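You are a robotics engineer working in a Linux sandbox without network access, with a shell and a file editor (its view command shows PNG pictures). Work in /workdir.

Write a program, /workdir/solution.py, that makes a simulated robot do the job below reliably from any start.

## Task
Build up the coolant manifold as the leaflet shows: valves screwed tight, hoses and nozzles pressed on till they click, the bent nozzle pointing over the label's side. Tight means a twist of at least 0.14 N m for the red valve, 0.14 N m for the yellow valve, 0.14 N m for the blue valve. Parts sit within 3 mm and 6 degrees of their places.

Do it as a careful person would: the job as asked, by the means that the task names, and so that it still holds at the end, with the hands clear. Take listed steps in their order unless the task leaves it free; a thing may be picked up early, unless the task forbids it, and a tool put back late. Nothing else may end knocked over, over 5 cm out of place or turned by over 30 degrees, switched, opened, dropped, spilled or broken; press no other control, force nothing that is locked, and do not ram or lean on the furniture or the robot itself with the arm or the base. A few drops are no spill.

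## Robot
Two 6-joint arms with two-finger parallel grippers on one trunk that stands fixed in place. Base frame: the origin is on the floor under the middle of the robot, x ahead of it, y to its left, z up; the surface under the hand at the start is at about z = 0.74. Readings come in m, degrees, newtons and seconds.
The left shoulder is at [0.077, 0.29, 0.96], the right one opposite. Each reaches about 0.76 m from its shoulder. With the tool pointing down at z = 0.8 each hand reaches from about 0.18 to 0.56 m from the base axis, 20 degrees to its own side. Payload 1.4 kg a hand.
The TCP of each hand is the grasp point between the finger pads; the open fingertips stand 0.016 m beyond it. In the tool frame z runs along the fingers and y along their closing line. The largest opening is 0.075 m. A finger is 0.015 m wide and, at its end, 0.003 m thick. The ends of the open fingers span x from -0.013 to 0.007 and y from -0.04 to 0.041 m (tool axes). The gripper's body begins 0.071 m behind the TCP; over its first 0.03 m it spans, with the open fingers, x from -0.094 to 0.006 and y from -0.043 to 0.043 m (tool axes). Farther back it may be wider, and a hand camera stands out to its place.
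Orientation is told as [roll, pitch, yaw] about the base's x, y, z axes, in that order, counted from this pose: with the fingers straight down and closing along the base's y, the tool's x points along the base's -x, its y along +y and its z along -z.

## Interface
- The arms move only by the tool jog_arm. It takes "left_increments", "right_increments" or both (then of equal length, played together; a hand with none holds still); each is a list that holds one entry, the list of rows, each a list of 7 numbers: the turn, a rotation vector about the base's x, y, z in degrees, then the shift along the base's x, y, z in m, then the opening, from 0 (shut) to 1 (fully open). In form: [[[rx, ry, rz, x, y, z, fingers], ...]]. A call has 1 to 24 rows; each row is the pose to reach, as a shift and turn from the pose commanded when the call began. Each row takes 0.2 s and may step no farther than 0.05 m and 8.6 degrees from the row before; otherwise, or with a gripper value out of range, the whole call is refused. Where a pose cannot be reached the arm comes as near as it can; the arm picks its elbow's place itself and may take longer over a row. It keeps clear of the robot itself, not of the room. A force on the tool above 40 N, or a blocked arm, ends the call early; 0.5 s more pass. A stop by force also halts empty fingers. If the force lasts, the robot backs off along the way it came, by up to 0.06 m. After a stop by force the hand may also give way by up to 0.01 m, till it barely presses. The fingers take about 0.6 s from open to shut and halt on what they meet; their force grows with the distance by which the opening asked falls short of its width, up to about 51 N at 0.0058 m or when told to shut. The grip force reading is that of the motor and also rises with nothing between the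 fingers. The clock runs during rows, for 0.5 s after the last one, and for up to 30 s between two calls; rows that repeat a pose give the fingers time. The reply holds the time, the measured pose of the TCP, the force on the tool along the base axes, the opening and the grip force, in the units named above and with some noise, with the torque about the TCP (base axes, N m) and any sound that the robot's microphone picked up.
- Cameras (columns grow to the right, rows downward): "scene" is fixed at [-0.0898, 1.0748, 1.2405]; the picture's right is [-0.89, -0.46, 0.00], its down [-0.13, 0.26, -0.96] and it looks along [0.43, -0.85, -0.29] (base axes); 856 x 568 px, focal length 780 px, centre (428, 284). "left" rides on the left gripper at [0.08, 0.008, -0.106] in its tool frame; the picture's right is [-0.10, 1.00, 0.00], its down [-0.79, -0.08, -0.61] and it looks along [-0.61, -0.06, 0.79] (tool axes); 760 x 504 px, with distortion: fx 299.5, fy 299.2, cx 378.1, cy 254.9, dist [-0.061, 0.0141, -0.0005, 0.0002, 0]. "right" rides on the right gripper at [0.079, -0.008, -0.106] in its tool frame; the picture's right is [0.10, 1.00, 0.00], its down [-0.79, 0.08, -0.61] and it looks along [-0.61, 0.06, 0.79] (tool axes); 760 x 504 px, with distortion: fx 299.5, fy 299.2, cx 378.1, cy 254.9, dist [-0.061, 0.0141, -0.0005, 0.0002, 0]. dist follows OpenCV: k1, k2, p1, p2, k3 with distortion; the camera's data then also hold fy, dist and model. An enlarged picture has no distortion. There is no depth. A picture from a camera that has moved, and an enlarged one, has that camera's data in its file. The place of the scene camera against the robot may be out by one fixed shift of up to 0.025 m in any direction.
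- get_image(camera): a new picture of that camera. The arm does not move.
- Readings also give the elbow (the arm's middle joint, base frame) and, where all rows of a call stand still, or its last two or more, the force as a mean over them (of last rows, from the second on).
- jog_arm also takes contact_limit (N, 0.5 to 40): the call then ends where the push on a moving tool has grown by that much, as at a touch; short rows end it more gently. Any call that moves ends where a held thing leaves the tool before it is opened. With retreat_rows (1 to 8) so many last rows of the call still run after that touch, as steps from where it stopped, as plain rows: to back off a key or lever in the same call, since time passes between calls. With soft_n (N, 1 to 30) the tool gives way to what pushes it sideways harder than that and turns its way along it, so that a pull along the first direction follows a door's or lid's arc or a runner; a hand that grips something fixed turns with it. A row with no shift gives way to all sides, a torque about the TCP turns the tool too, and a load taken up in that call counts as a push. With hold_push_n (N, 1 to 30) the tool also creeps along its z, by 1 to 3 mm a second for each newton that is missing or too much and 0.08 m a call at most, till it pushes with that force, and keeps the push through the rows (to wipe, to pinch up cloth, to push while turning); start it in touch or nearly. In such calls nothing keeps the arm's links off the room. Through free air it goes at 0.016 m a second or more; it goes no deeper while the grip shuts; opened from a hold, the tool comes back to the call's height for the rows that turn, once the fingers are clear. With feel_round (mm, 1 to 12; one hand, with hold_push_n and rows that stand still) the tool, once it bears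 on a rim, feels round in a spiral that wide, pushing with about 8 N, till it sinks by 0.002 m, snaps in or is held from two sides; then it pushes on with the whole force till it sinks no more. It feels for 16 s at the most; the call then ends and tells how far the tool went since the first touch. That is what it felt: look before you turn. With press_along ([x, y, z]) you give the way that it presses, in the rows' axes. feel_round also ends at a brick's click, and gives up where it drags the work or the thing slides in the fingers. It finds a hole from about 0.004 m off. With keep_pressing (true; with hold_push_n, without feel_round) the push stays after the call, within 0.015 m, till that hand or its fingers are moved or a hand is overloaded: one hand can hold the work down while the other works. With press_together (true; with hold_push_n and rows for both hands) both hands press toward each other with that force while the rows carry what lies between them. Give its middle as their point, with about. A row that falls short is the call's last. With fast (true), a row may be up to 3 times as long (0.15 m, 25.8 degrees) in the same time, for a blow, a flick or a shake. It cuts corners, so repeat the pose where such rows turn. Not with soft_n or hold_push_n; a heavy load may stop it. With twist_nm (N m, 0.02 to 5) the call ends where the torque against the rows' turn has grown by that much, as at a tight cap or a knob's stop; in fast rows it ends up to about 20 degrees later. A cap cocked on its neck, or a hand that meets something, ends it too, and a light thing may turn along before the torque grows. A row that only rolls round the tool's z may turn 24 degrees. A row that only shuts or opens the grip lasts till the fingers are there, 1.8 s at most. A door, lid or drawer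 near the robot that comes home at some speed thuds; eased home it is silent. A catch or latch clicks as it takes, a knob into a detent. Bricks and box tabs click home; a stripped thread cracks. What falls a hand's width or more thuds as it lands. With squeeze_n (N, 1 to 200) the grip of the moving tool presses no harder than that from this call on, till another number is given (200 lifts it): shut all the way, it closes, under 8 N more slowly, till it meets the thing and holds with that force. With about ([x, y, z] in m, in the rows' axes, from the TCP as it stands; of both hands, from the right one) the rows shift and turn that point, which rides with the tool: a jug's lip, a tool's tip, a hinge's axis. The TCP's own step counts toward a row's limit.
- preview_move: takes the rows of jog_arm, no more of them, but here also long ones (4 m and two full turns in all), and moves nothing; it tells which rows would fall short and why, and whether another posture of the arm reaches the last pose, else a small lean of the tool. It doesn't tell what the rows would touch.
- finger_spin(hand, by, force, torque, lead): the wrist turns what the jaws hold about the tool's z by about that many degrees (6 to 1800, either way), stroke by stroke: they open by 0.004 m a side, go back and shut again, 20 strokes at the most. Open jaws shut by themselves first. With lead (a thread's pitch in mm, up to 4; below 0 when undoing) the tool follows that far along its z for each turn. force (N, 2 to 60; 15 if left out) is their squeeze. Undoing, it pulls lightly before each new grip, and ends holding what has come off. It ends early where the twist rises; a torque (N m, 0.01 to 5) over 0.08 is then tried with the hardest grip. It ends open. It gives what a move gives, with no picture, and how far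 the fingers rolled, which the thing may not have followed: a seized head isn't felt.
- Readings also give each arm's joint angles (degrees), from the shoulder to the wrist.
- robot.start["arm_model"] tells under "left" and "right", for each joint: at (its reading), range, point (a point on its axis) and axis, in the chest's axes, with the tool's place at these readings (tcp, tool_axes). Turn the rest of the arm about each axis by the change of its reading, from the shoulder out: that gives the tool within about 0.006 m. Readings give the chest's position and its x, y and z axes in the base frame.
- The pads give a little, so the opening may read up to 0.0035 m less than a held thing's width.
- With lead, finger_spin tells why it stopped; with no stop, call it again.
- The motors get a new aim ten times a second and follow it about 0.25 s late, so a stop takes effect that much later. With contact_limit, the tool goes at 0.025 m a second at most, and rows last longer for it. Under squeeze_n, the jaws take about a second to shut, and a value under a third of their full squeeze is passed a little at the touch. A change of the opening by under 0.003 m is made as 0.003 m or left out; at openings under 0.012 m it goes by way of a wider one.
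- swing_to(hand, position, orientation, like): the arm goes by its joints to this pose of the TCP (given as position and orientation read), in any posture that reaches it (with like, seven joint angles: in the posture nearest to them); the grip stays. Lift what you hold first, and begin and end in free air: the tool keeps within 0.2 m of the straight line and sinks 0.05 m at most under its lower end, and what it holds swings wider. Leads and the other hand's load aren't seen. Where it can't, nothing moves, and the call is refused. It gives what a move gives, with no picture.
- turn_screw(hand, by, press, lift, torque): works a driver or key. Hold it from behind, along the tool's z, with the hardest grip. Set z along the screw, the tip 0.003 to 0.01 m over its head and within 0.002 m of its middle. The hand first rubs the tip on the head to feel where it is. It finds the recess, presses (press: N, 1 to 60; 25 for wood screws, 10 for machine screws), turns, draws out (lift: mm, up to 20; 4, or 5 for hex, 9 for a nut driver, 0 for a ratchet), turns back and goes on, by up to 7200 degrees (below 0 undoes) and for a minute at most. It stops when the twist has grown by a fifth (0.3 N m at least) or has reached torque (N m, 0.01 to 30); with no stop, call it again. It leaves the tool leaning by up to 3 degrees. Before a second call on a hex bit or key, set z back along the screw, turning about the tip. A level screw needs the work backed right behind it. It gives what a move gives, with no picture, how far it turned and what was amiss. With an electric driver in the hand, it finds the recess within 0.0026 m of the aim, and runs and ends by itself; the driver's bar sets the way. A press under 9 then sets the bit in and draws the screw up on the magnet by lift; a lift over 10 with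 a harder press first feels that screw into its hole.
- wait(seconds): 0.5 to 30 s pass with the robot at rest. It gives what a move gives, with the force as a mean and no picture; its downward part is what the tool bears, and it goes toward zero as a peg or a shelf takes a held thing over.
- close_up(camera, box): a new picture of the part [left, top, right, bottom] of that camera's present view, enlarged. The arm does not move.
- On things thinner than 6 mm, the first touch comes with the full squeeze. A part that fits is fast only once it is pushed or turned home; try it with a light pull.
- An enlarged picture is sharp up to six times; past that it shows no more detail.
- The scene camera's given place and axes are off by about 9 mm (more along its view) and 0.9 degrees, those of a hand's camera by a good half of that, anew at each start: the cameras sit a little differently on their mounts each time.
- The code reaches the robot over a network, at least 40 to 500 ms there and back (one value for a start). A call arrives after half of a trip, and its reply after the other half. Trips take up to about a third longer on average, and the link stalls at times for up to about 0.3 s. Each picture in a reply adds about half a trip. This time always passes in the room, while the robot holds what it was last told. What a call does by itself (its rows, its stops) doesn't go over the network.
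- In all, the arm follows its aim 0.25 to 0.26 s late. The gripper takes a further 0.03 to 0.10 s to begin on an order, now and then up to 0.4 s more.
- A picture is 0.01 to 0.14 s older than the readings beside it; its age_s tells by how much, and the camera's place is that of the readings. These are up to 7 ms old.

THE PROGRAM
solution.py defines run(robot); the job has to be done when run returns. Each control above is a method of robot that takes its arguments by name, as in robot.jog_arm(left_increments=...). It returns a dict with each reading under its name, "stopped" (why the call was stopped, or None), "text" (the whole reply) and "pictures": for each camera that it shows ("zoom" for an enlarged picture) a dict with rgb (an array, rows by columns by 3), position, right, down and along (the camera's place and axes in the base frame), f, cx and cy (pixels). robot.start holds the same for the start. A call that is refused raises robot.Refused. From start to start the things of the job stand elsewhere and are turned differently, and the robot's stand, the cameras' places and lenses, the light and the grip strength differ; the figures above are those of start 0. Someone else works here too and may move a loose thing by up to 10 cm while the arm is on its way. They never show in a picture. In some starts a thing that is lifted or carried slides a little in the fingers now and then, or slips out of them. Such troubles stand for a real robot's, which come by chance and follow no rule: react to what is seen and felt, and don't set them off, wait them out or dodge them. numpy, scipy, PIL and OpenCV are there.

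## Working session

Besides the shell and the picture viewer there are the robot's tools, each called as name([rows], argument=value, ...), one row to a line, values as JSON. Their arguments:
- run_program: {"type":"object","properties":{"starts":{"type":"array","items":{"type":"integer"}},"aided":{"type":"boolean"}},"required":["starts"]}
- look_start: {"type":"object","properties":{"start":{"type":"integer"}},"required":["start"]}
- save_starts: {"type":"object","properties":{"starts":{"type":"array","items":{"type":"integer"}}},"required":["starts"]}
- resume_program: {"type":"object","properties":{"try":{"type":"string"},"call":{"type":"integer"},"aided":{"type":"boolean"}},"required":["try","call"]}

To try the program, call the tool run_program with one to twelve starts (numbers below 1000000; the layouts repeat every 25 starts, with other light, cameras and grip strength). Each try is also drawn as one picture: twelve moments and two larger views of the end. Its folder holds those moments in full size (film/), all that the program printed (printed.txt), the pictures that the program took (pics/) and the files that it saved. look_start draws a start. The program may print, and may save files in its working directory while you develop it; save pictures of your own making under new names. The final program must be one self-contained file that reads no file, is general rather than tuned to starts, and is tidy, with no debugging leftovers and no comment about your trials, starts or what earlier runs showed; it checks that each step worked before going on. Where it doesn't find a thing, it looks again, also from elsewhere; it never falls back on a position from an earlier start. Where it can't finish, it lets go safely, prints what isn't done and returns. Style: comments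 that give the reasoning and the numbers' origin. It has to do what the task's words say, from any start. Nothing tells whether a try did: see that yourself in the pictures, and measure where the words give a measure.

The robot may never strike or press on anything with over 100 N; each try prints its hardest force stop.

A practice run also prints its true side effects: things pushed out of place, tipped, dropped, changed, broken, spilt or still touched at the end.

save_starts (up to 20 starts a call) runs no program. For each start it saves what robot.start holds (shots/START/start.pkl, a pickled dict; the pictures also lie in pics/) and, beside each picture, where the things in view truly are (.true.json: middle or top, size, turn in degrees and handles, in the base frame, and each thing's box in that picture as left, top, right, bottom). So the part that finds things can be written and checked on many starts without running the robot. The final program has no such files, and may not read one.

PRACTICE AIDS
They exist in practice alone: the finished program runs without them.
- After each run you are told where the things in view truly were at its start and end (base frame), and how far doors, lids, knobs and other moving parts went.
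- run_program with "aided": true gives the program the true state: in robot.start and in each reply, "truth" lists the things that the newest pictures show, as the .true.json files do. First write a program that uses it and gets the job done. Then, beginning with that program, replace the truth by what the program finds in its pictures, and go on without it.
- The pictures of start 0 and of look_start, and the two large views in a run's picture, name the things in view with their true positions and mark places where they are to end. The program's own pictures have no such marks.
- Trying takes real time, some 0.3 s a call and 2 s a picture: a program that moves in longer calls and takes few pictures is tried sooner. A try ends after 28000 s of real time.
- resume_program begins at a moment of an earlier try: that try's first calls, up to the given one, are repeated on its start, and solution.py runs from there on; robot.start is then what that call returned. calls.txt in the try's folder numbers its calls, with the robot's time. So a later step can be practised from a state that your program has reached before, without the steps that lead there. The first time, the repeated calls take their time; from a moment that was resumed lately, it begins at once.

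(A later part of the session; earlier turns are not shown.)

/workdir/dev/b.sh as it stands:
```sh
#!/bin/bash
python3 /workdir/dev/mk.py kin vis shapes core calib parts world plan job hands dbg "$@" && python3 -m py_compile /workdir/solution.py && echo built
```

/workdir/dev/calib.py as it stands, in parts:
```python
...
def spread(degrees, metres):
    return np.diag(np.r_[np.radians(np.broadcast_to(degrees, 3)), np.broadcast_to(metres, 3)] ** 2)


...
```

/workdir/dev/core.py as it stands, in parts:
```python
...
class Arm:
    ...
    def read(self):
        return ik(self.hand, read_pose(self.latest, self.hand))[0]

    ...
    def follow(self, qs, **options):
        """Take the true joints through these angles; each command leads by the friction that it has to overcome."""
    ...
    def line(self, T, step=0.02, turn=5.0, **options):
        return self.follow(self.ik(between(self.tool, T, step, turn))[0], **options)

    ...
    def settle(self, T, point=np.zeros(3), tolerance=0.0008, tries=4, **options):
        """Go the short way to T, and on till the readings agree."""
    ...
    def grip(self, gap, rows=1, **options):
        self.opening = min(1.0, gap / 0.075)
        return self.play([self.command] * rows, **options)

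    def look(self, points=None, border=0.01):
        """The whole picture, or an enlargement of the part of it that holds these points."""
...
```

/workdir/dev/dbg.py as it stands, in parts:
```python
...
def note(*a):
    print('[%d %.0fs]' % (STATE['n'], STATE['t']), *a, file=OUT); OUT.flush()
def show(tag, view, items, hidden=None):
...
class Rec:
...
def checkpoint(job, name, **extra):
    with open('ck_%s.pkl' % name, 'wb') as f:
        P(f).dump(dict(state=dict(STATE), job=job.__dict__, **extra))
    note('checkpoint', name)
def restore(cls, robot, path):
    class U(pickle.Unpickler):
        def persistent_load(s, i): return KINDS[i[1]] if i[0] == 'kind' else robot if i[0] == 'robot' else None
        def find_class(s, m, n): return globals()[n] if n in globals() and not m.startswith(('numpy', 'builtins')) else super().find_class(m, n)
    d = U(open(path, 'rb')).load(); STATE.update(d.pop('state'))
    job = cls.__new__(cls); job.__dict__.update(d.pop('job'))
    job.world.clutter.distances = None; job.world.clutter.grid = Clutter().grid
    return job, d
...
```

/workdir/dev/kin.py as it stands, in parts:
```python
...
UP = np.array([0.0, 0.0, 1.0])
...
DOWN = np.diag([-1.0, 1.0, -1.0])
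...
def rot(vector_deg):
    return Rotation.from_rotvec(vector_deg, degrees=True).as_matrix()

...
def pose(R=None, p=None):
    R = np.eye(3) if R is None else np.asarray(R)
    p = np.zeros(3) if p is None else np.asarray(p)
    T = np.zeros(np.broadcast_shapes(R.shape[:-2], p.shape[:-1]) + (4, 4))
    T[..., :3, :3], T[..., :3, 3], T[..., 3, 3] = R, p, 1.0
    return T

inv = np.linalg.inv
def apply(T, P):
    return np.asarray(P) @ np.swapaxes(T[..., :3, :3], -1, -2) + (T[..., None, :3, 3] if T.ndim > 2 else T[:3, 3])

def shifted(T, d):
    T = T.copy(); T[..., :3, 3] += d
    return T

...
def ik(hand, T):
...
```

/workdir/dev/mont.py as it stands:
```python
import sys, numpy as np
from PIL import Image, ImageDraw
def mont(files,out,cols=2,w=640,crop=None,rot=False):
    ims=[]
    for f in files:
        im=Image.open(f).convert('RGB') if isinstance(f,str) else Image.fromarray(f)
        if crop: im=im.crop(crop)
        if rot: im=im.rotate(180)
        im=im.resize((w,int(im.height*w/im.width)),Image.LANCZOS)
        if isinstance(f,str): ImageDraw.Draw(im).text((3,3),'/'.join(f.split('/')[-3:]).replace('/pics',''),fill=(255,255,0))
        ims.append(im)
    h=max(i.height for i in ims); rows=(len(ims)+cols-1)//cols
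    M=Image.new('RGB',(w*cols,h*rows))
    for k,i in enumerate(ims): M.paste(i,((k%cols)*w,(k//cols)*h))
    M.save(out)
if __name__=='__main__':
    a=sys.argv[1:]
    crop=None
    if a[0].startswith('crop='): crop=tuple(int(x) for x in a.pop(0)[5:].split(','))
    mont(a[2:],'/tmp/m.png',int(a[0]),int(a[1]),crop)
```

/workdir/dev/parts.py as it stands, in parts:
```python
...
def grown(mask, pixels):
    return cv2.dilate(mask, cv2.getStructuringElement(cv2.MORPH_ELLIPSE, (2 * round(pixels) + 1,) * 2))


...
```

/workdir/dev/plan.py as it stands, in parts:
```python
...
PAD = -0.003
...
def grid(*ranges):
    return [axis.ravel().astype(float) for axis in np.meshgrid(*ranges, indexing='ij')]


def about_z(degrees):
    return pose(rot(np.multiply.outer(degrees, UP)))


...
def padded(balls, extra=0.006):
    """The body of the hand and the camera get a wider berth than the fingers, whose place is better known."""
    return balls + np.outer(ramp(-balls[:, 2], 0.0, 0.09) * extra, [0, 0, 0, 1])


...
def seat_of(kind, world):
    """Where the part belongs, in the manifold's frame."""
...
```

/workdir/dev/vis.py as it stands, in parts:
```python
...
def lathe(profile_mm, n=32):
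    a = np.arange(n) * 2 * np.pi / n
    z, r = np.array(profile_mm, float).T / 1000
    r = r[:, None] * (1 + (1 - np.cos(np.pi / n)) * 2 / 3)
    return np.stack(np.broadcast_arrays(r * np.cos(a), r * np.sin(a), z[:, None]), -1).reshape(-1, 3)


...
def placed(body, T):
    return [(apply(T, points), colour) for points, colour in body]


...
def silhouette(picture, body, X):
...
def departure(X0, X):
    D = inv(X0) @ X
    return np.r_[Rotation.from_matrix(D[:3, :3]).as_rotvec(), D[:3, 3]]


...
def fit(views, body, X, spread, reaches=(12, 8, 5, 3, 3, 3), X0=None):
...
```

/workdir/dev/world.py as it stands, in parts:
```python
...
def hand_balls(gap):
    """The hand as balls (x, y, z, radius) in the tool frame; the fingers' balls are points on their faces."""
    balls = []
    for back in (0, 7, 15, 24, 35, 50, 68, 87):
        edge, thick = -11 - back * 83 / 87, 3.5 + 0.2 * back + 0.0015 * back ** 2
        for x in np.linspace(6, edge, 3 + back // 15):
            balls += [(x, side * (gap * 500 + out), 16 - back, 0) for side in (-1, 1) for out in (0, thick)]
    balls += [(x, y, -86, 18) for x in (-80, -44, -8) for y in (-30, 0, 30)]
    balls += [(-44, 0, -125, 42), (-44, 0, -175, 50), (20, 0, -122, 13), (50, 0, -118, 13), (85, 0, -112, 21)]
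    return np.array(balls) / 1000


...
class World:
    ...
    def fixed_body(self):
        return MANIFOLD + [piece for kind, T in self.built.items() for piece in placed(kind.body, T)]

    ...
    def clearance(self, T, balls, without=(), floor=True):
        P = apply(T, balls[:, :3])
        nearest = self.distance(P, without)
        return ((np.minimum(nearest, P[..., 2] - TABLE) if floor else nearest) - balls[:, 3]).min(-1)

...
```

run_program(starts=[2,3,5,7])

```text
start 2: the program ran to its end; ended at 151 s after 74 calls; force stops 0; side effects: none; picture: runs/023_start2/film.png
truly, at the start (base frame, m): red valve middle [0.33, 0.248, 0.753], turned 64.0 degrees; long jointed hose middle [0.644, -0.34, 0.798], turned -63.0 degrees; jet nozzle middle [0.451, -0.064, 0.748], turned 175.0 degrees; yellow valve middle [0.446, 0.356, 0.753], turned -123.0 degrees; short jointed hose middle [0.454, -0.282, 0.751], turned 132.0 degrees; fan nozzle middle [0.476, -0.393, 0.749], turned -67.0 degrees; blue valve middle [0.467, 0.045, 0.753], turned -65.0 degrees; medium jointed hose middle [0.656, -0.103, 0.751], turned 66.0 degrees; bent nozzle middle [0.451, 0.141, 0.749], turned -104.0 degrees; valve block middle [0.52, 0.28, 0.748], turned -90.0 degrees; hose board middle [0.617, -0.286, 0.751], turned -63.0 degrees; leaflet middle [0.721, 0.229, 0.873], turned -84.0 degrees
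truly, at the end (base frame, m): red valve middle [0.33, 0.248, 0.753], turned 64.0 degrees; long jointed hose middle [0.644, -0.34, 0.798], turned -63.0 degrees; jet nozzle middle [0.451, -0.064, 0.748], turned 175.0 degrees; short jointed hose middle [0.454, -0.282, 0.751], turned 132.0 degrees; fan nozzle middle [0.476, -0.393, 0.749], turned -67.0 degrees; blue valve middle [0.53, -0.055, 0.809], turned -178.0 degrees; medium jointed hose middle [0.656, -0.103, 0.751], turned 66.0 degrees; hose board middle [0.617, -0.286, 0.751], turned -63.0 degrees; valve block middle [0.52, 0.28, 0.748], turned -90.0 degrees; leaflet middle [0.721, 0.229, 0.873], turned -84.0 degrees

start 3: the program ran to its end; ended at 133 s after 80 calls; force stops 1, the hardest at 40 N; side effects: none; picture: runs/023_start3/film.png
truly, at the start (base frame, m): red valve middle [0.386, 0.175, 0.753], turned 60.0 degrees; long jointed hose middle [0.593, -0.269, 0.798], turned -65.0 degrees; jet nozzle middle [0.573, -0.077, 0.748], turned 151.0 degrees; yellow valve middle [0.329, 0.341, 0.753], turned -129.0 degrees; short jointed hose middle [0.426, -0.325, 0.751], turned 59.0 degrees; fan nozzle middle [0.545, 0.035, 0.749], turned -101.0 degrees; blue valve middle [0.541, 0.398, 0.753], turned -77.0 degrees; medium jointed hose middle [0.413, -0.005, 0.751], turned -130.0 degrees; bent nozzle middle [0.34, 0.089, 0.749], turned 79.0 degrees; valve block middle [0.47, 0.33, 0.748], turned -90.0 degrees; hose board middle [0.567, -0.215, 0.751], turned -65.0 degrees; leaflet middle [0.734, 0.146, 0.873], turned -85.0 degrees; scrap tray middle [0.46, 0.56, 0.754], turned -90.0 degrees
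truly, at the end (base frame, m): red valve middle [0.386, 0.175, 0.753], turned 60.0 degrees; long jointed hose middle [0.593, -0.269, 0.798], turned -65.0 degrees; jet nozzle middle [0.573, -0.077, 0.748], turned 151.0 degrees; yellow valve middle [0.319, 0.314, 0.753], turned -116.0 degrees; short jointed hose middle [0.426, -0.325, 0.751], turned 59.0 degrees; fan nozzle middle [0.545, 0.035, 0.749], turned -101.0 degrees; blue valve middle [0.541, 0.398, 0.753], turned -77.0 degrees; medium jointed hose middle [0.413, -0.005, 0.751], turned -130.0 degrees; bent nozzle middle [0.34, 0.089, 0.749], turned 79.0 degrees; valve block middle [0.47, 0.33, 0.748], turned -90.0 degrees; leaflet middle [0.734, 0.146, 0.873], turned -85.0 degrees; hose board middle [0.567, -0.215, 0.751], turned -65.0 degrees

start 5: the program ran to its end; ended at 134 s after 75 calls; force stops 0; side effects: none; picture: runs/023_start5/film.png
truly, at the start (base frame, m): red valve middle [0.386, 0.048, 0.753], turned 46.0 degrees; long jointed hose middle [0.6, -0.399, 0.798], turned -86.0 degrees; jet nozzle middle [0.555, -0.189, 0.748], turned -36.0 degrees; yellow valve middle [0.381, 0.184, 0.753], turned 40.0 degrees; short jointed hose middle [0.493, -0.278, 0.751], turned 45.0 degrees; fan nozzle middle [0.7, -0.328, 0.749], turned 162.0 degrees; blue valve middle [0.384, -0.068, 0.753], turned 169.0 degrees; medium jointed hose middle [0.558, -0.461, 0.751], turned 9.0 degrees; bent nozzle middle [0.595, -0.103, 0.749], turned 169.0 degrees; valve block middle [0.47, 0.18, 0.748], turned -90.0 degrees
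truly, at the end (base frame, m): red valve middle [0.386, 0.048, 0.753], turned 46.0 degrees; long jointed hose middle [0.6, -0.399, 0.798], turned -86.0 degrees; jet nozzle middle [0.555, -0.189, 0.748], turned -36.0 degrees; yellow valve middle [0.48, -0.08, 0.809], turned -125.0 degrees; short jointed hose middle [0.493, -0.278, 0.751], turned 45.0 degrees; fan nozzle middle [0.7, -0.328, 0.749], turned 162.0 degrees; blue valve middle [0.384, -0.068, 0.753], turned 169.0 degrees; medium jointed hose middle [0.558, -0.461, 0.751], turned 9.0 degrees; bent nozzle middle [0.595, -0.103, 0.749], turned 169.0 degrees; valve block middle [0.47, 0.18, 0.748], turned -90.0 degrees; hose board middle [0.596, -0.339, 0.751], turned -86.0 degrees; leaflet middle [0.773, -0.022, 0.873], turned -91.0 degrees

start 7: the program ran to its end; ended at 133 s after 77 calls; force stops 0; side effects: none; picture: runs/023_start7/film.png
truly, at the start (base frame, m): red valve middle [0.568, 0.348, 0.753], turned -77.0 degrees; long jointed hose middle [0.612, -0.334, 0.798], turned -103.0 degrees; jet nozzle middle [0.577, 0.049, 0.748], turned -10.0 degrees; yellow valve middle [0.392, 0.02, 0.753], turned 118.0 degrees; short jointed hose middle [0.401, -0.033, 0.751], turned -48.0 degrees; fan nozzle middle [0.447, -0.226, 0.749], turned 90.0 degrees; blue valve middle [0.472, 0.12, 0.753], turned 25.0 degrees; medium jointed hose middle [0.434, -0.446, 0.751], turned -7.0 degrees; bent nozzle middle [0.372, -0.328, 0.749], turned 33.0 degrees; valve block middle [0.47, 0.23, 0.748], turned -90.0 degrees; hose board middle [0.626, -0.275, 0.751], turned -103.0 degrees; scrap tray middle [0.46, 0.46, 0.754], turned -90.0 degrees
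truly, at the end (base frame, m): red valve middle [0.568, 0.348, 0.753], turned -77.0 degrees; long jointed hose middle [0.612, -0.334, 0.798], turned -103.0 degrees; jet nozzle middle [0.577, 0.049, 0.748], turned -10.0 degrees; yellow valve middle [0.48, -0.03, 0.809], turned 104.0 degrees; short jointed hose middle [0.401, -0.033, 0.751], turned -48.0 degrees; fan nozzle middle [0.447, -0.226, 0.749], turned 90.0 degrees; blue valve middle [0.472, 0.12, 0.753], turned 25.0 degrees; medium jointed hose middle [0.434, -0.446, 0.751], turned -7.0 degrees; bent nozzle middle [0.372, -0.328, 0.749], turned 33.0 degrees; valve block middle [0.47, 0.23, 0.748], turned -90.0 degrees; leaflet middle [0.768, 0.066, 0.873], turned -84.0 degrees; hose board middle [0.626, -0.275, 0.751], turned -103.0 degrees
```

```bash
cd /workdir/runs; for s in 2 3 5 7; do echo == $s; tail -n +5 023_start$s/out.txt; done; grep -v "^left_\|^right_\|^chest\|^ time\|^###\|joints allow\|times; it\|^ *$" 023_start*/replies.txt | head -20; rm -f /tmp/m.png; python3 ../dev/mont.py 4 480 $(for s in 2 5 7 3 ; do ls 023_start$s/v*aim.jpg | tail -3; ls 023_start$s/pics/*.png | tail -1; done)
```

```text
== 2
[50 110s] sight blue valve True [0.78 0.98 1.  ] [-0.5 -0.9 -1.4]
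[51 113s] down [-0.2  0.1  1. ] None [-1.8  2.   0. ]
[52 114s] down [ 1.8 -2.4  4.7] None [-1.8  1.4  0.1]
[54 118s] down [ 1.8 -0.8 -0.4] None [-0.6  0.7  0.5]
[55 120s] shut 0.0207 0.0248 58.0 [-0.9  2.1  0.1]
[56 122s] lifted 0.0207 None
[57 122s] held blue valve 0.97 [ 4.1 -9.2 -0.  -0.7  0.   0.2] [ 2.9 10.9  0.2  0.5  0.1  0.1]
[57 122s] checkpoint picked
[57 122s] fitting [9.85] [10.]
[60 131s] settled [-1.44 -1.76 -0.8 ]
[61 131s] held blue valve 0.75 [2.  1.4 0.  0.5 0.1 0. ] [ 6.2 20.1  0.2  0.9  0.2  0.1]
[61 131s] aim 0.96 [-4.5 -1.2  1.3  0.3 -0.6  0.5] [1.9 6.  3.8 0.5 0.2 0.2]
[61 131s] part in seat frame [10.35  3.13 -5.6  -1.38 -0.91 20.73]
[62 134s] settled [ 0.3  -0.41  0.69]
[63 134s] held blue valve 0.69 [ 2.5 -9.   0.   0.1  0.1  0. ] [ 5.9 18.9  0.2  0.9  0.2  0.1]
[63 134s] aim 0.94 [-4.2 -0.1  0.5  0.2 -0.7  0.6] [2.3 5.6 6.5 0.6 0.2 0.2]
[63 134s] part in seat frame [  5.63 -14.39   9.68   0.42  -0.45  13.65]
[63 134s] checkpoint over
[66 140s] 0.01 part in seat frame [  6.28 -17.89   6.95   0.05   1.47   7.34] [-0.2 -0.2 -0.3] [ 1.    1.    0.68 -1.   -1.    1.  ] None
[67 141s] 0.007 part in seat frame [  3.78 -15.06   1.04  -0.53   0.14   6.83] [-0.8  0.5  1.4] [ 1.    1.    0.59 -1.    1.    1.  ] None
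[68 143s] 0.004 part in seat frame [ -1.3   -3.34 -10.15   1.7   -0.35   4.26] [-0.3 -1.   2.6] [ 1.    0.94  0.55 -0.61  1.    0.57] None
[69 144s] 0.001 part in seat frame [  0.63  -1.49 -12.57   1.64  -0.31   4.11] [-2.7 -0.8  5.3] [ 1.    1.    0.59 -0.64  1.    0.36] None
[70 146s] -0.002 part in seat frame [ -0.46  -1.58 -12.91   1.66  -0.8    3.85] [-2.9  2.   5.5] [ 1.    1.    0.66 -0.61  1.   -1.  ] None
[71 146s] held blue valve 0.6 [ 3.4  1.3 -0.   0.1  0.2  0. ] [ 5.4 20.4  0.2  1.1  0.2  0.1]
[71 146s] aim 0.93 [-4.5  0.8 -1.1  0.3 -0.9  0.3] [2.  5.9 6.3 0.6 0.2 0.2]
[71 146s] part in seat frame [  1.7   -1.33 -11.32   1.75  -0.45   4.14]
[71 146s] checkpoint in
== 3
[50 94s] sight yellow valve True [0.89 0.94 1.  ] [-0.6  1.5 -0.4]
[52 97s] down [-1.3  0.9 -0.5] None [-0.6  1.4  0.6]
[53 99s] down [ 0.8  0.2 -1. ] None [ 0.  -0.4  1.8]
[55 102s] down [0.6 0.5 4.1] None [-7.3 -1.5 20.3]
[56 102s] shut 0.0206 0.0248 54.2 [-3.6 -0.9  9.2]
[57 104s] lifted 0.0 stopped in row 6 (left hand): the held thing left the tool; the commanded pose is now the measured one
[58 104s] held yellow valve 0.0 [ 0.  0.  0.  0. -0. -0.] [19.4 86.7  0.2  3.   0.8  3. ]
[58 104s] checkpoint picked
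[58 104s] fitting [9.09] [270.]
[63 114s] settled [-1.18  0.57 -0.62]
[64 114s] held yellow valve 0.0 [-0.  -1.5 -0.  -0.  -0.  -0.2] [17.3 49.9  0.2  2.   0.7  1.2]
[64 114s] aim 0.94 [-2.7  9.2  5.2  0.3  2.8 -1.1] [1.7 8.2 1.8 0.1 0.4 0.2]
[64 114s] part in seat frame [ -6.01  -1.36 -20.21   2.27  -1.71  22.26]
[68 120s] settled [ 2.66 -1.04 -0.  ]
[69 120s] held yellow valve 0.01 [-0.8  0.8  0.   0.   0.1  0.1] [16.  50.8  0.2  1.9  0.6  0.7]
[69 120s] aim 0.96 [-3.  13.   5.6  0.2  2.5 -1.7] [2.4 6.9 1.8 0.1 0.2 0.2]
[69 120s] part in seat frame [ -3.7  -27.3  -15.55   0.78   2.63  13.69]
[69 120s] checkpoint over
[72 124s] 0.01 part in seat frame [-13.96 -25.12 -13.67   0.3    1.71  10.19] [-1.3  0.5  0. ] [ 1.    1.   -0.32 -0.76  0.72 -0.96] None
[73 125s] 0.007 part in seat frame [-20.66 -24.07 -13.15  -0.05   0.56   6.54] [-2.1  0.5  0.7] [ 1.    1.   -0.39 -0.66  0.69 -1.  ] None
[74 127s] 0.004 part in seat frame [-10.67 -24.49 -22.49   0.03   1.35   4.14] [-2.1 -0.2  0.4] [ 1.    1.   -0.32 -0.59  0.72  0.64] None
[75 128s] 0.001 part in seat frame [-11.63 -24.31 -22.14  -0.1    0.99   2.39] [-1.2  0.4  0.2] [ 1.    1.   -0.49 -0.41  0.72  0.66] None
[76 129s] -0.002 part in seat frame [-20.51 -23.13 -25.97  -0.85  -0.75  -2.97] [-1.8  0.7  0.2] [ 1.    1.   -0.26 -0.6   0.65  0.76] None
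[77 129s] held yellow valve 0.12 [-2.5  0.9 -0.   0.2  0.3 -0.5] [16.  49.9  0.2  1.6  0.5  0.5]
[77 129s] aim 0.9 [-0.1 13.1  4.9 -0.1  2.6 -1.9] [3.6 5.6 1.5 0.1 0.1 0.2]
[77 129s] part in seat frame [-21.99 -25.23 -25.36  -0.51  -0.2   -3.23]
[77 129s] checkpoint in
== 5
[50 97s] sight yellow valve True [0.76 0.82 1.  ] [-0.6 -1.8 -0.9]
[51 100s] down [1.7 0.5 0.5] None [-0.4 -0.3  1.2]
[52 101s] down [ 1.8 -0.3  0.5] None [ 0.3 -0.3  1.3]
[53 103s] down [-0.3  0.3 -0.5] None [0.7 0.6 1.8]
[54 104s] shut 0.0204 0.0248 56.2 [0.2 0.6 1.7]
[55 107s] lifted 0.0204 None
[56 107s] held yellow valve 0.65 [  1.7 -75.2   0.    3.2   0.2  -0.2] [ 6.1 17.9  0.2  0.2  0.2  2.3]
[56 107s] checkpoint picked
[56 107s] fitting [15.44] [20.]
[58 113s] settled [-1.3  -0.55  2.22]
[59 113s] held yellow valve 0.76 [-0.7 -4.1 -0.   0.2  0.   0.3] [ 5.6 13.7  0.2  0.1  0.2  1.7]
[59 113s] aim 0.89 [-2.7  0.4  1.6  1.3 -1.2 -1.7] [13.  13.5  3.3  0.1  0.4  1.4]
[59 113s] part in seat frame [ 10.14 -25.3    8.76  -2.01   1.4   26.28]
[63 119s] settled [-1.89 -2.36 -1.77]
[64 119s] held yellow valve 0.76 [ 3.  -1.4 -0.   0.   0.1  0. ] [ 5.7 13.2  0.2  0.1  0.2  1.7]
[64 119s] aim 0.4 [ 0.  -0.1 -0.2  3.1  0.8  0.3] [14.  14.  13.9  0.3  0.5  3. ]
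[64 119s] part in seat frame [20.47  4.32 13.47 -4.95 -2.78  9.22]
[64 119s] checkpoint over
[67 124s] 0.01 part in seat frame [17.79 11.79 14.06 -2.05 -3.13  9.75] [-1.9  3.3 -0.4] [ 1.    0.67 -1.    0.9   0.54  0.8 ] None
[68 126s] 0.007 part in seat frame [17.44 11.71 14.06 -2.03 -3.2   9.83] [-1.8  3.5  0.7] [ 1.    0.88 -1.    0.92  0.54  0.8 ] None
[69 127s] 0.004 part in seat frame [13.24 10.74 18.13 -1.91 -3.32  9.21] [-2.2  1.5  0.4] [ 1.    1.   -1.    0.95  0.58 -0.98] None
[70 128s] 0.001 part in seat frame [16.86  9.57 21.94 -2.79 -2.46  5.07] [-4.7  3.7  2.7] [ 1.    1.   -1.   -1.    0.73 -0.52] None
[71 130s] -0.002 part in seat frame [17.37  7.3  20.99 -2.93 -2.42  4.82] [-5.7  5.3  4.3] [ 1.    1.   -1.   -1.    0.84  1.  ] None
[72 130s] held yellow valve 0.77 [  1.6 -34.1  -0.    1.2   0.1  -0.4] [ 6.8 12.7  0.2  0.2  0.3  1.8]
[72 130s] aim 0.95 [-0.   0.1  0.   0.9 -0.4  0.2] [14.  14.  13.8  0.2  0.3  3. ]
[72 130s] part in seat frame [ 16.33 -27.03  20.48   0.77  -1.98   4.56]
[72 130s] checkpoint in
== 7
[51 97s] sight yellow valve True [0.83 0.94 1.  ] [-0.1 -0.3  1.3]
[52 100s] down [-2.3  1.4 -1.3] None [-0.3  0.7  0.2]
[53 101s] down [-1.   1.1  0.3] None [0.4 0.9 0.4]
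[55 104s] down [-0.5 -0.3  5.8] None [-2.  -0.2  9.4]
[56 105s] shut 0.0203 0.0248 56.5 [-3.3  1.3 10.7]
[57 108s] lifted 0.0203 None
[58 108s] held yellow valve 0.94 [ 8.7 -0.2 -0.   1.   0.3  0.7] [ 4.  14.6  0.2  0.4  0.1  0.1]
[58 108s] checkpoint picked
[58 108s] fitting [9.18] [250.]
[62 116s] settled [ 0.91  0.63 -0.48]
[63 116s] held yellow valve 0.88 [ 8.2  5.  -0.   0.3  0.2  0. ] [ 5.  22.6  0.2  0.8  0.2  0.2]
[63 116s] aim 0.93 [ 0.4  9.5 -0.9  0.2  1.3 -0.5] [2.  9.  2.3 0.2 0.4 0.2]
[63 116s] part in seat frame [-10.72   7.21 -10.23   0.74   0.77  22.03]
[67 122s] settled [ 1.29 -0.11  0.5 ]
[68 122s] held yellow valve 0.75 [ 8.  -0.1 -0.  -0.   0.1 -0.1] [ 4.8 26.3  0.2  0.9  0.2  0.2]
[68 122s] aim 0.93 [ 1.  12.9  0.6  0.4  1.6 -0.9] [1.7 7.9 1.9 0.1 0.3 0.1]
[68 122s] part in seat frame [-17.92  -4.15  -5.35   0.13   0.96  13.88]
[68 122s] checkpoint over
[69 124s] 0.01 part in seat frame [-20.14  -6.76 -12.05   0.59  -0.22   9.53] [-1.9  0.8  0.8] [ 1.    0.97 -0.56 -0.64  0.81  1.  ] None
[70 125s] 0.007 part in seat frame [-13.91  -8.04 -19.26   0.81   0.13   8.65] [-1.8  1.2  1.3] [ 1.    1.   -0.47 -0.88  0.71  1.  ] None
[71 126s] 0.004 part in seat frame [-12.22 -19.36 -24.38   3.13   0.14   5.54] [-2.4  0.4  0.4] [ 1.    1.   -0.59 -0.68  0.18  0.85] None
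[72 127s] 0.001 part in seat frame [-13.63 -19.58 -24.54   3.01  -0.14   5.26] [-4.1  0.9  2.5] [ 1.    1.   -0.56 -0.76 -1.    0.81] None
[73 129s] -0.002 part in seat frame [-14.96 -15.96 -22.81   2.78  -0.47   4.49] [-5.7  0.4  4.1] [ 1.    1.   -0.72 -0.99 -1.    0.97] None
[74 129s] held yellow valve 0.71 [ 9.1  6.7 -0.  -0.1  0.2 -0.1] [ 4.7 26.4  0.2  1.   0.2  0.2]
[74 129s] aim 0.86 [ 4.9 15.3  0.4  0.3  2.1 -2. ] [1.9 7.3 1.7 0.1 0.2 0.1]
[74 129s] part in seat frame [-10.1  -12.87 -22.74   3.1   -0.2    5.44]
[74 129s] checkpoint in
023_start2/replies.txt: taken
023_start2/replies.txt: taken
023_start2/replies.txt: taken
023_start2/replies.txt: taken
023_start2/replies.txt: taken
023_start2/replies.txt: taken
023_start2/replies.txt: taken
023_start2/replies.txt: taken
023_start2/replies.txt: taken
023_start2/replies.txt: taken
023_start2/replies.txt: taken
023_start2/replies.txt: taken
023_start2/replies.txt: taken
023_start3/replies.txt: taken
023_start3/replies.txt: taken
023_start3/replies.txt: taken
023_start3/replies.txt: taken
023_start3/replies.txt: taken
023_start3/replies.txt: taken
023_start3/replies.txt: taken
```

View /tmp/m.png

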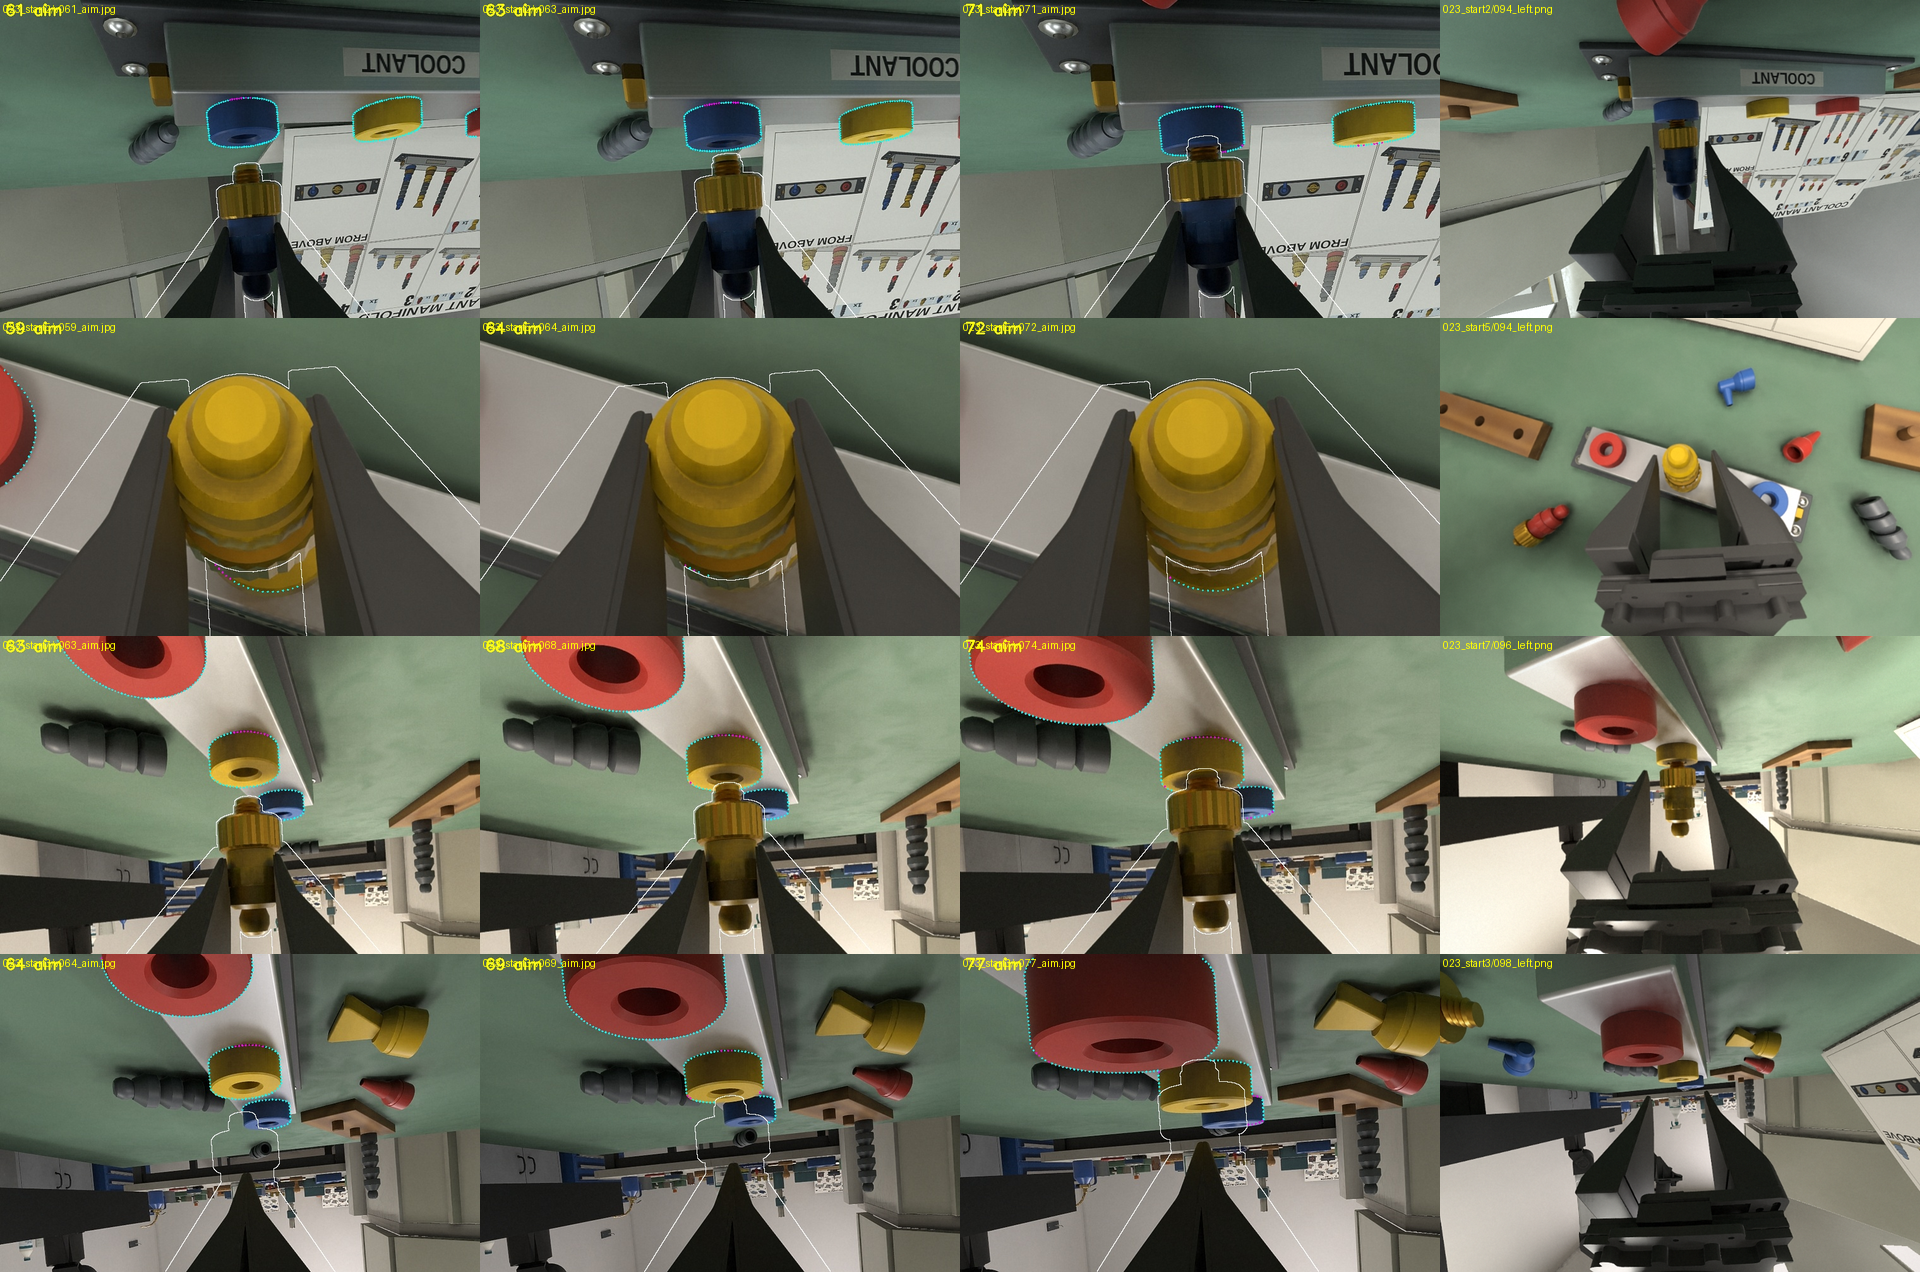

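```bash
cd /workdir/runs; grep -A12 "^### 5[3-7] " 023_start3/replies.txt | grep -v "^right\|chest"; grep -i "stopped\|sound\|heard\|click" 023_start*/replies.txt; ls 023_start3/film;  grep -A9 "^### 5[5-6] " 023_start7/replies.txt | grep -v "^right\|chest"; cat 023_start3/printed.txt
```

```text
### 53 jog_arm {} 
 time: 98.9
left_position: [0.3217, 0.3281, 0.7724]
left_orientation: [-4.4, 42.9, -132.1]
left_force: [0.0, -0.4, 1.8]
left_mean force: [-0.1, 0.57, 1.11]
left_torque: [-0.03, 0.07, -0.01]
left_finger_gap: 0.0389
left_gripper_force: 0.1
left_joint angles: [26.9, 30.4, 0.0, 156.4, -15.0, 132.5, -106.7]
left_elbow: [0.1971, 0.2298, 1.1881]
--
### 54 jog_arm {} 
 time: 100.2
left_position: [0.3211, 0.3283, 0.7694]
left_orientation: [-4.9, 43.0, -132.8]
left_force: [-5.1, -0.8, 12.2]
left_mean force: [-4.25, -0.73, 11.28]
left_torque: [-1.29, 0.57, -0.47]
left_finger_gap: 0.0386
left_gripper_force: 0.0
left_joint angles: [26.9, 31.6, 0.0, 156.4, -16.1, 132.6, -107.1]
left_elbow: [0.2013, 0.228, 1.1852]
--
### 55 jog_arm {} 
 time: 101.5
left_position: [0.3215, 0.3285, 0.7703]
left_orientation: [-5.0, 43.5, -132.9]
left_force: [-7.3, -1.5, 20.3]
left_mean force: [-6.8, -1.18, 19.81]
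left_torque: [-2.04, 0.94, -0.72]
left_finger_gap: 0.0383
left_gripper_force: 0.1
left_joint angles: [27.1, 31.8, 0.0, 156.4, -16.4, 133.1, -107.1]
left_elbow: [0.2022, 0.228, 1.1839]
--
### 56 jog_arm {} 
 time: 102.5
left_position: [0.326, 0.3264, 0.7702]
left_orientation: [-3.2, 44.0, -131.8]
left_force: [-3.6, -0.9, 9.2]
left_mean force: [-6.12, -1.07, 19.12]
left_torque: [-1.04, 0.53, -0.26]
left_finger_gap: 0.0206
left_gripper_force: 54.2
left_joint angles: [27.0, 32.3, 0.0, 156.3, -18.3, 133.2, -107.3]
left_elbow: [0.2029, 0.227, 1.183]
--
### 57 jog_arm {} 
 time: 104.4
left_position: [0.3264, 0.327, 0.8317]
left_orientation: [-2.7, 44.1, -131.5]
left_force: [-1.0, 0.1, -1.1]
left_torque: [-0.01, -0.03, -0.06]
left_finger_gap: 0.0
left_gripper_force: 38.0
left_joint angles: [26.9, 11.1, 0.0, 156.3, 2.3, 133.2, -107.6]
left_elbow: [0.1229, 0.2679, 1.219]
023_start3/replies.txt:stopped in row 1 (left hand): the force on the tool passed its limit at 40 N (the readings are from after the stop); the commanded pose is now the measured one
023_start3/replies.txt:stopped in row 6 (left hand): the held thing left the tool; the commanded pose is now the measured one
00_0s.png
01_13s.png
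02_22s.png
03_35s.png
04_46s.png
05_57s.png
06_63s.png
07_89s.png
08_100s.png
09_116s.png
10_123s.png
11_133s.png
### 55 jog_arm {} 
 time: 103.8
left_position: [0.3732, 0.0118, 0.7757]
left_orientation: [14.1, 43.1, -151.2]
left_force: [-2.0, -0.2, 9.4]
left_mean force: [-2.07, -0.21, 9.13]
left_torque: [0.06, 1.07, 0.09]
left_finger_gap: 0.0328
left_gripper_force: 0.0
left_joint angles: [62.3, 44.8, 0.0, 116.8, 0.3, 131.9, -101.5]
--
### 56 jog_arm {} 
 time: 105.3
left_position: [0.3728, 0.0129, 0.7745]
left_orientation: [12.9, 43.2, -152.3]
left_force: [-3.3, 1.3, 10.7]
left_mean force: [-2.69, 1.03, 10.31]
left_torque: [0.01, 0.9, -0.09]
left_finger_gap: 0.0203
left_gripper_force: 56.5
left_joint angles: [62.2, 44.9, 0.0, 116.8, 0.7, 131.9, -101.9]
```

View /workdir/runs/023_start3/film.png

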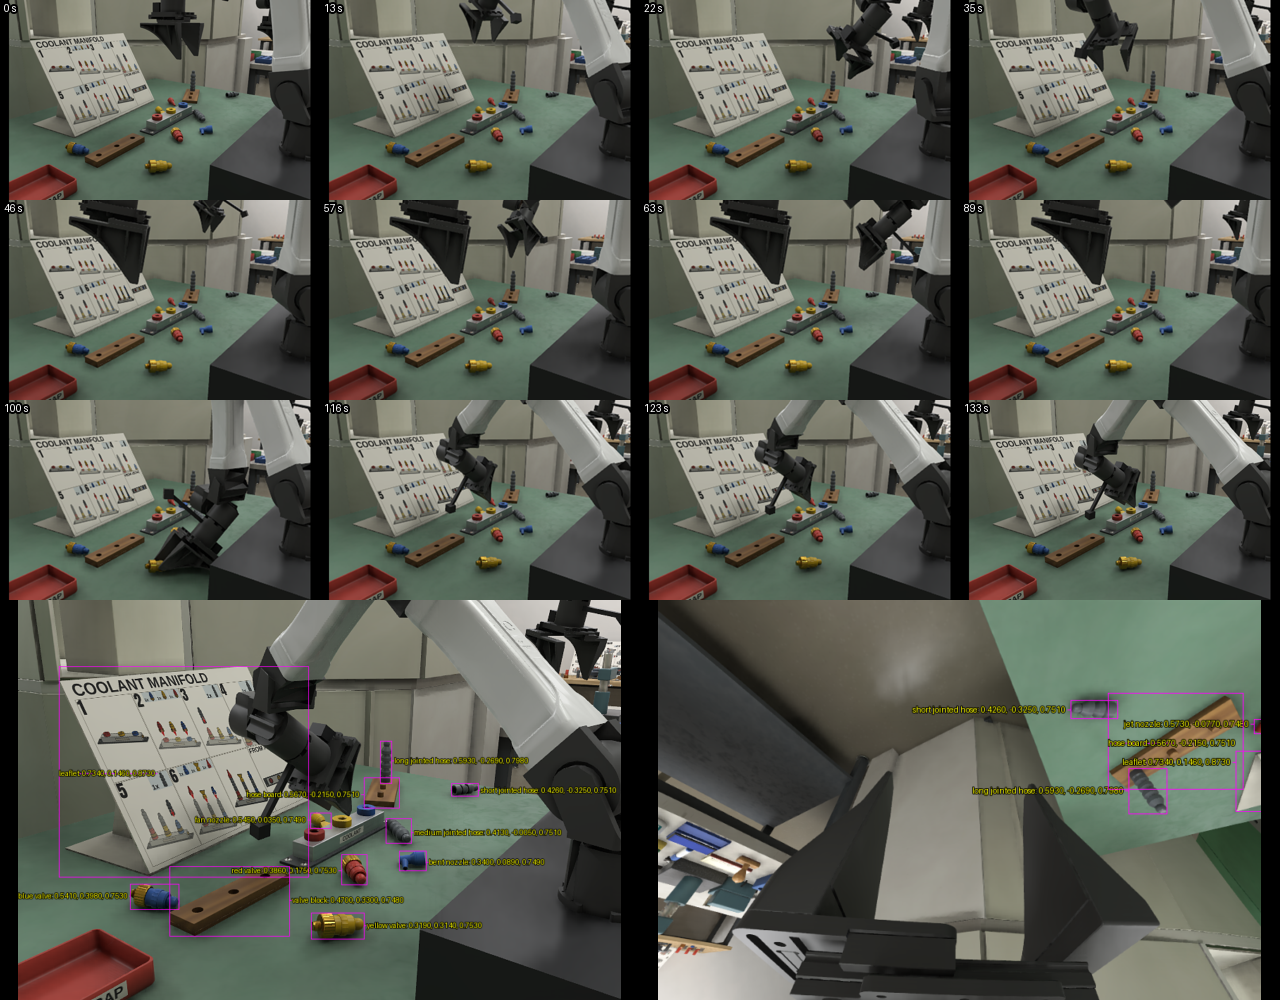

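```bash
cd /workdir/dev; python3 - <<'E'
s=open('world.py').read()
s=s.replace("""    for back in (0, 7, 15, 24, 35, 50, 68, 87):
        edge, thick = -11 - back * 83 / 87, 3.5 + 0.2 * back + 0.0015 * back ** 2
""","""    for back in (0, 7, 15, 24, 35, 50, 70, 87):
        edge, thick = np.interp(back, [0, 35, 70], [-11, -42, -94]), 3.5 + 0.2 * back + 0.0015 * back ** 2
""")
open('world.py','w').write(s)
s=open('plan.py').read()
s+='''

def turning(world, arm, kind, T):
    """The grasp from above on a standing valve that allows the longest stroke: its lean and the headings at its ends."""
    leans, headings = np.arange(10, 56, 5.0), np.arange(-170, 171, 5.0)
    lean, heading = grid(leans, headings)
    tool = T @ about_z(heading) @ grasp(lean, 0.040, 0.005)
    q, margin = arm.ik(tool)
    ok = (margin > 8) & (np.abs(q[:, 4]) < 60)
    ok[ok] = world.clearance(tool[ok], padded(hand_balls(0.038)), [kind]) > 0.004
    best = (0, 0, 0, 0)
    for lean, row in zip(leans, ok.reshape(len(leans), -1)):
        edges = np.flatnonzero(np.diff(np.r_[0, row, 0])).reshape(-1, 2)
        for first, last in edges:
            best = max(best, (headings[last - 1] - headings[first] - 0.8 * lean, lean, headings[last - 1], headings[first]))
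    return best


def grasp(lean, height, depth):
    """The tool's pose in a part's frame when the axis, at this height, lies this deep between the pads."""
    R = rot(np.multiply.outer(lean, [0, -1.0, 0])) @ DOWN
    return pose(R, height * UP - R @ [PAD, 0, depth])
'''
open('plan.py','w').write(s)
s=open('hands.py').read()
s+='''
    def gauge(self, arm, kind, guess):
        """Measure a part that stands on the manifold; returns its pose in the manifold's frame and the manifold's own."""
        M = self.world.manifold
        view = arm.look(np.vstack([apply(M @ guess, kind.points), apply(M @ guess, lathe([(-15, 16)], 8))]), 0.008)
        centre = pose(p=guess[:3, 3])
        X = inv(view.camera) @ M @ centre
        per_mm = view.f[0] / X[2, 3] / 1000
        reaches = [max(3, round(mm * per_mm)) for mm in (3, 2, 1.2, 0.7, 0.4, 0)]
        Xp, _, share = fit([(view, view.hidden)], kind.body, inv(view.camera) @ M @ guess, spread([2, 2, 0.01 if kind.round else 10], 0.003), reaches[:1] + reaches)
        hidden = grown(view.hidden | silhouette(view, kind.body, Xp), 3)
        body = placed([piece for piece in self.world.fixed_body() if piece[1]], inv(centre))
        X1, covariance, share2 = fit([(view, hidden)], body, X, spread(0.8, 0.003), reaches)
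        show('gauge', view, [(body, X1), (kind.body, Xp)], view.hidden)
        T = centre @ inv(X1) @ Xp
        note('gauge', np.round([share, share2], 2), np.round(1000 * departure(guess, T), 1))
        return T, view.camera @ X1 @ inv(centre)
'''
open('hands.py','w').write(s)
E
cat > x4.py <<'E'
CK='/workdir/runs/023_start2/ck_in.pkl'
def run(robot):
    try: go(Rec(robot))
    except Exception: note(traceback.format_exc())
def wrench(arm,p):
    r=arm.latest; F=np.array(r.get(arm.hand+'_mean force',r[arm.hand+'_force'])); t=np.array(r[arm.hand+'_torque'])
    return np.r_[arm.force,t+np.cross(arm.tool[:3,3]-p,arm.force)]
def go(robot):
    J,d=restore(Hands,robot,CK); kind=d['kind']; arm=[a for a in J.arms if a.hand==d['hand']][0]; M=d['M']; seat=d['seat']
    tool=arm.tool; arm.grip(0.038,rows=2); J.held={}
    base=seat_of(kind,J.world)
    arm.settle(shifted(tool,0.005*UP),tolerance=0.002,tries=1)
    T,M=J.gauge(arm,kind,shifted(base,0.006*UP)); h=(T[2,3]-base[2,3])
    V=M@shifted(base,h*UP); _,lean,a,b=turning(J.world,arm,kind,V); note('turning',lean,a,b)
    G=grasp(lean,0.040,0.005); now=np.degrees(np.arctan2(*(-(inv(V)@arm.tool)[1::-1,0])));  note(now)
    at=lambda hd,dz=0: shifted(V@about_z(np.asarray(hd,float))@G,np.multiply.outer(dz,UP))
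    arm.line(at(np.clip(now,b,a)))
    cur=np.clip(now,b,a)
    for n,sq in enumerate([15]*12):
        arm.follow(arm.ik(at(np.linspace(cur,a,int(abs(cur-a)/7.5)+2)))[0],hold=2)
        T,M=J.gauge(arm,kind,shifted(base,h*UP)); h=T[2,3]-base[2,3]; V=M@shifted(base,h*UP); note('HEIGHT',round(h*1000,2))
        checkpoint(J,'s%d'%n,kind=kind,hand=arm.hand,M=M,h=h)
        arm.settle(at(a),tolerance=0.0012,tries=2)
        arm.grip(0.0,rows=4,squeeze_n=sq); note('grip',arm.gap,J.latest[arm.hand+'_gripper_force'],wrench(arm,V[:3,3]))
        hs=np.linspace(a,b,4)
        for h0,h1 in zip(hs[:-1],hs[1:]):
            hd=np.linspace(h0,h1,int((h0-h1)/7.5)+2)[1:]
            r=arm.follow(arm.ik(at(hd,-0.0015-(a-hd)/360*0.002))[0],hold=1)
            note('  ',round(h1),wrench(arm,V[:3,3]),1000*departure(at(h1),arm.tool),r['stopped'],[k for k in r if 'sound' in k or 'hear' in k])
        cur=b; arm.grip(0.038,rows=2)
E
./b.sh x4
```

```text
built
```

resume_program(try="023_start2", call=71)

```text
start 2: the program ran to its end; ended at 384 s after 101 calls; force stops 0; side effects: none; picture: runs/024_start2/film.png
truly, at the start (base frame, m): red valve middle [0.33, 0.248, 0.753], turned 64.0 degrees; long jointed hose middle [0.644, -0.34, 0.798], turned -63.0 degrees; jet nozzle middle [0.451, -0.064, 0.748], turned 175.0 degrees; yellow valve middle [0.446, 0.356, 0.753], turned -123.0 degrees; short jointed hose middle [0.454, -0.282, 0.751], turned 132.0 degrees; fan nozzle middle [0.476, -0.393, 0.749], turned -67.0 degrees; blue valve middle [0.467, 0.045, 0.753], turned -65.0 degrees; medium jointed hose middle [0.656, -0.103, 0.751], turned 66.0 degrees; bent nozzle middle [0.451, 0.141, 0.749], turned -104.0 degrees; valve block middle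 [0.52, 0.28, 0.748], turned -90.0 degrees; hose board middle [0.617, -0.286, 0.751], turned -63.0 degrees; leaflet middle [0.721, 0.229, 0.873], turned -84.0 degrees
truly, at the end (base frame, m): red valve middle [0.33, 0.248, 0.753], turned 64.0 degrees; long jointed hose middle [0.644, -0.34, 0.798], turned -63.0 degrees; jet nozzle middle [0.451, -0.064, 0.748], turned 175.0 degrees; yellow valve middle [0.446, 0.356, 0.753], turned -123.0 degrees; short jointed hose middle [0.454, -0.282, 0.751], turned 132.0 degrees; fan nozzle middle [0.476, -0.393, 0.749], turned -67.0 degrees; blue valve middle [0.53, -0.055, 0.804], turned -178.0 degrees; medium jointed hose middle [0.656, -0.103, 0.751], turned 66.0 degrees; bent nozzle middle [0.451, 0.141, 0.749], turned -104.0 degrees; hose board middle [0.617, -0.286, 0.751], turned -63.0 degrees; leaflet middle [0.721, 0.229, 0.873], turned -84.0 degrees; valve block middle [0.52, 0.28, 0.748], turned -90.0 degrees
```

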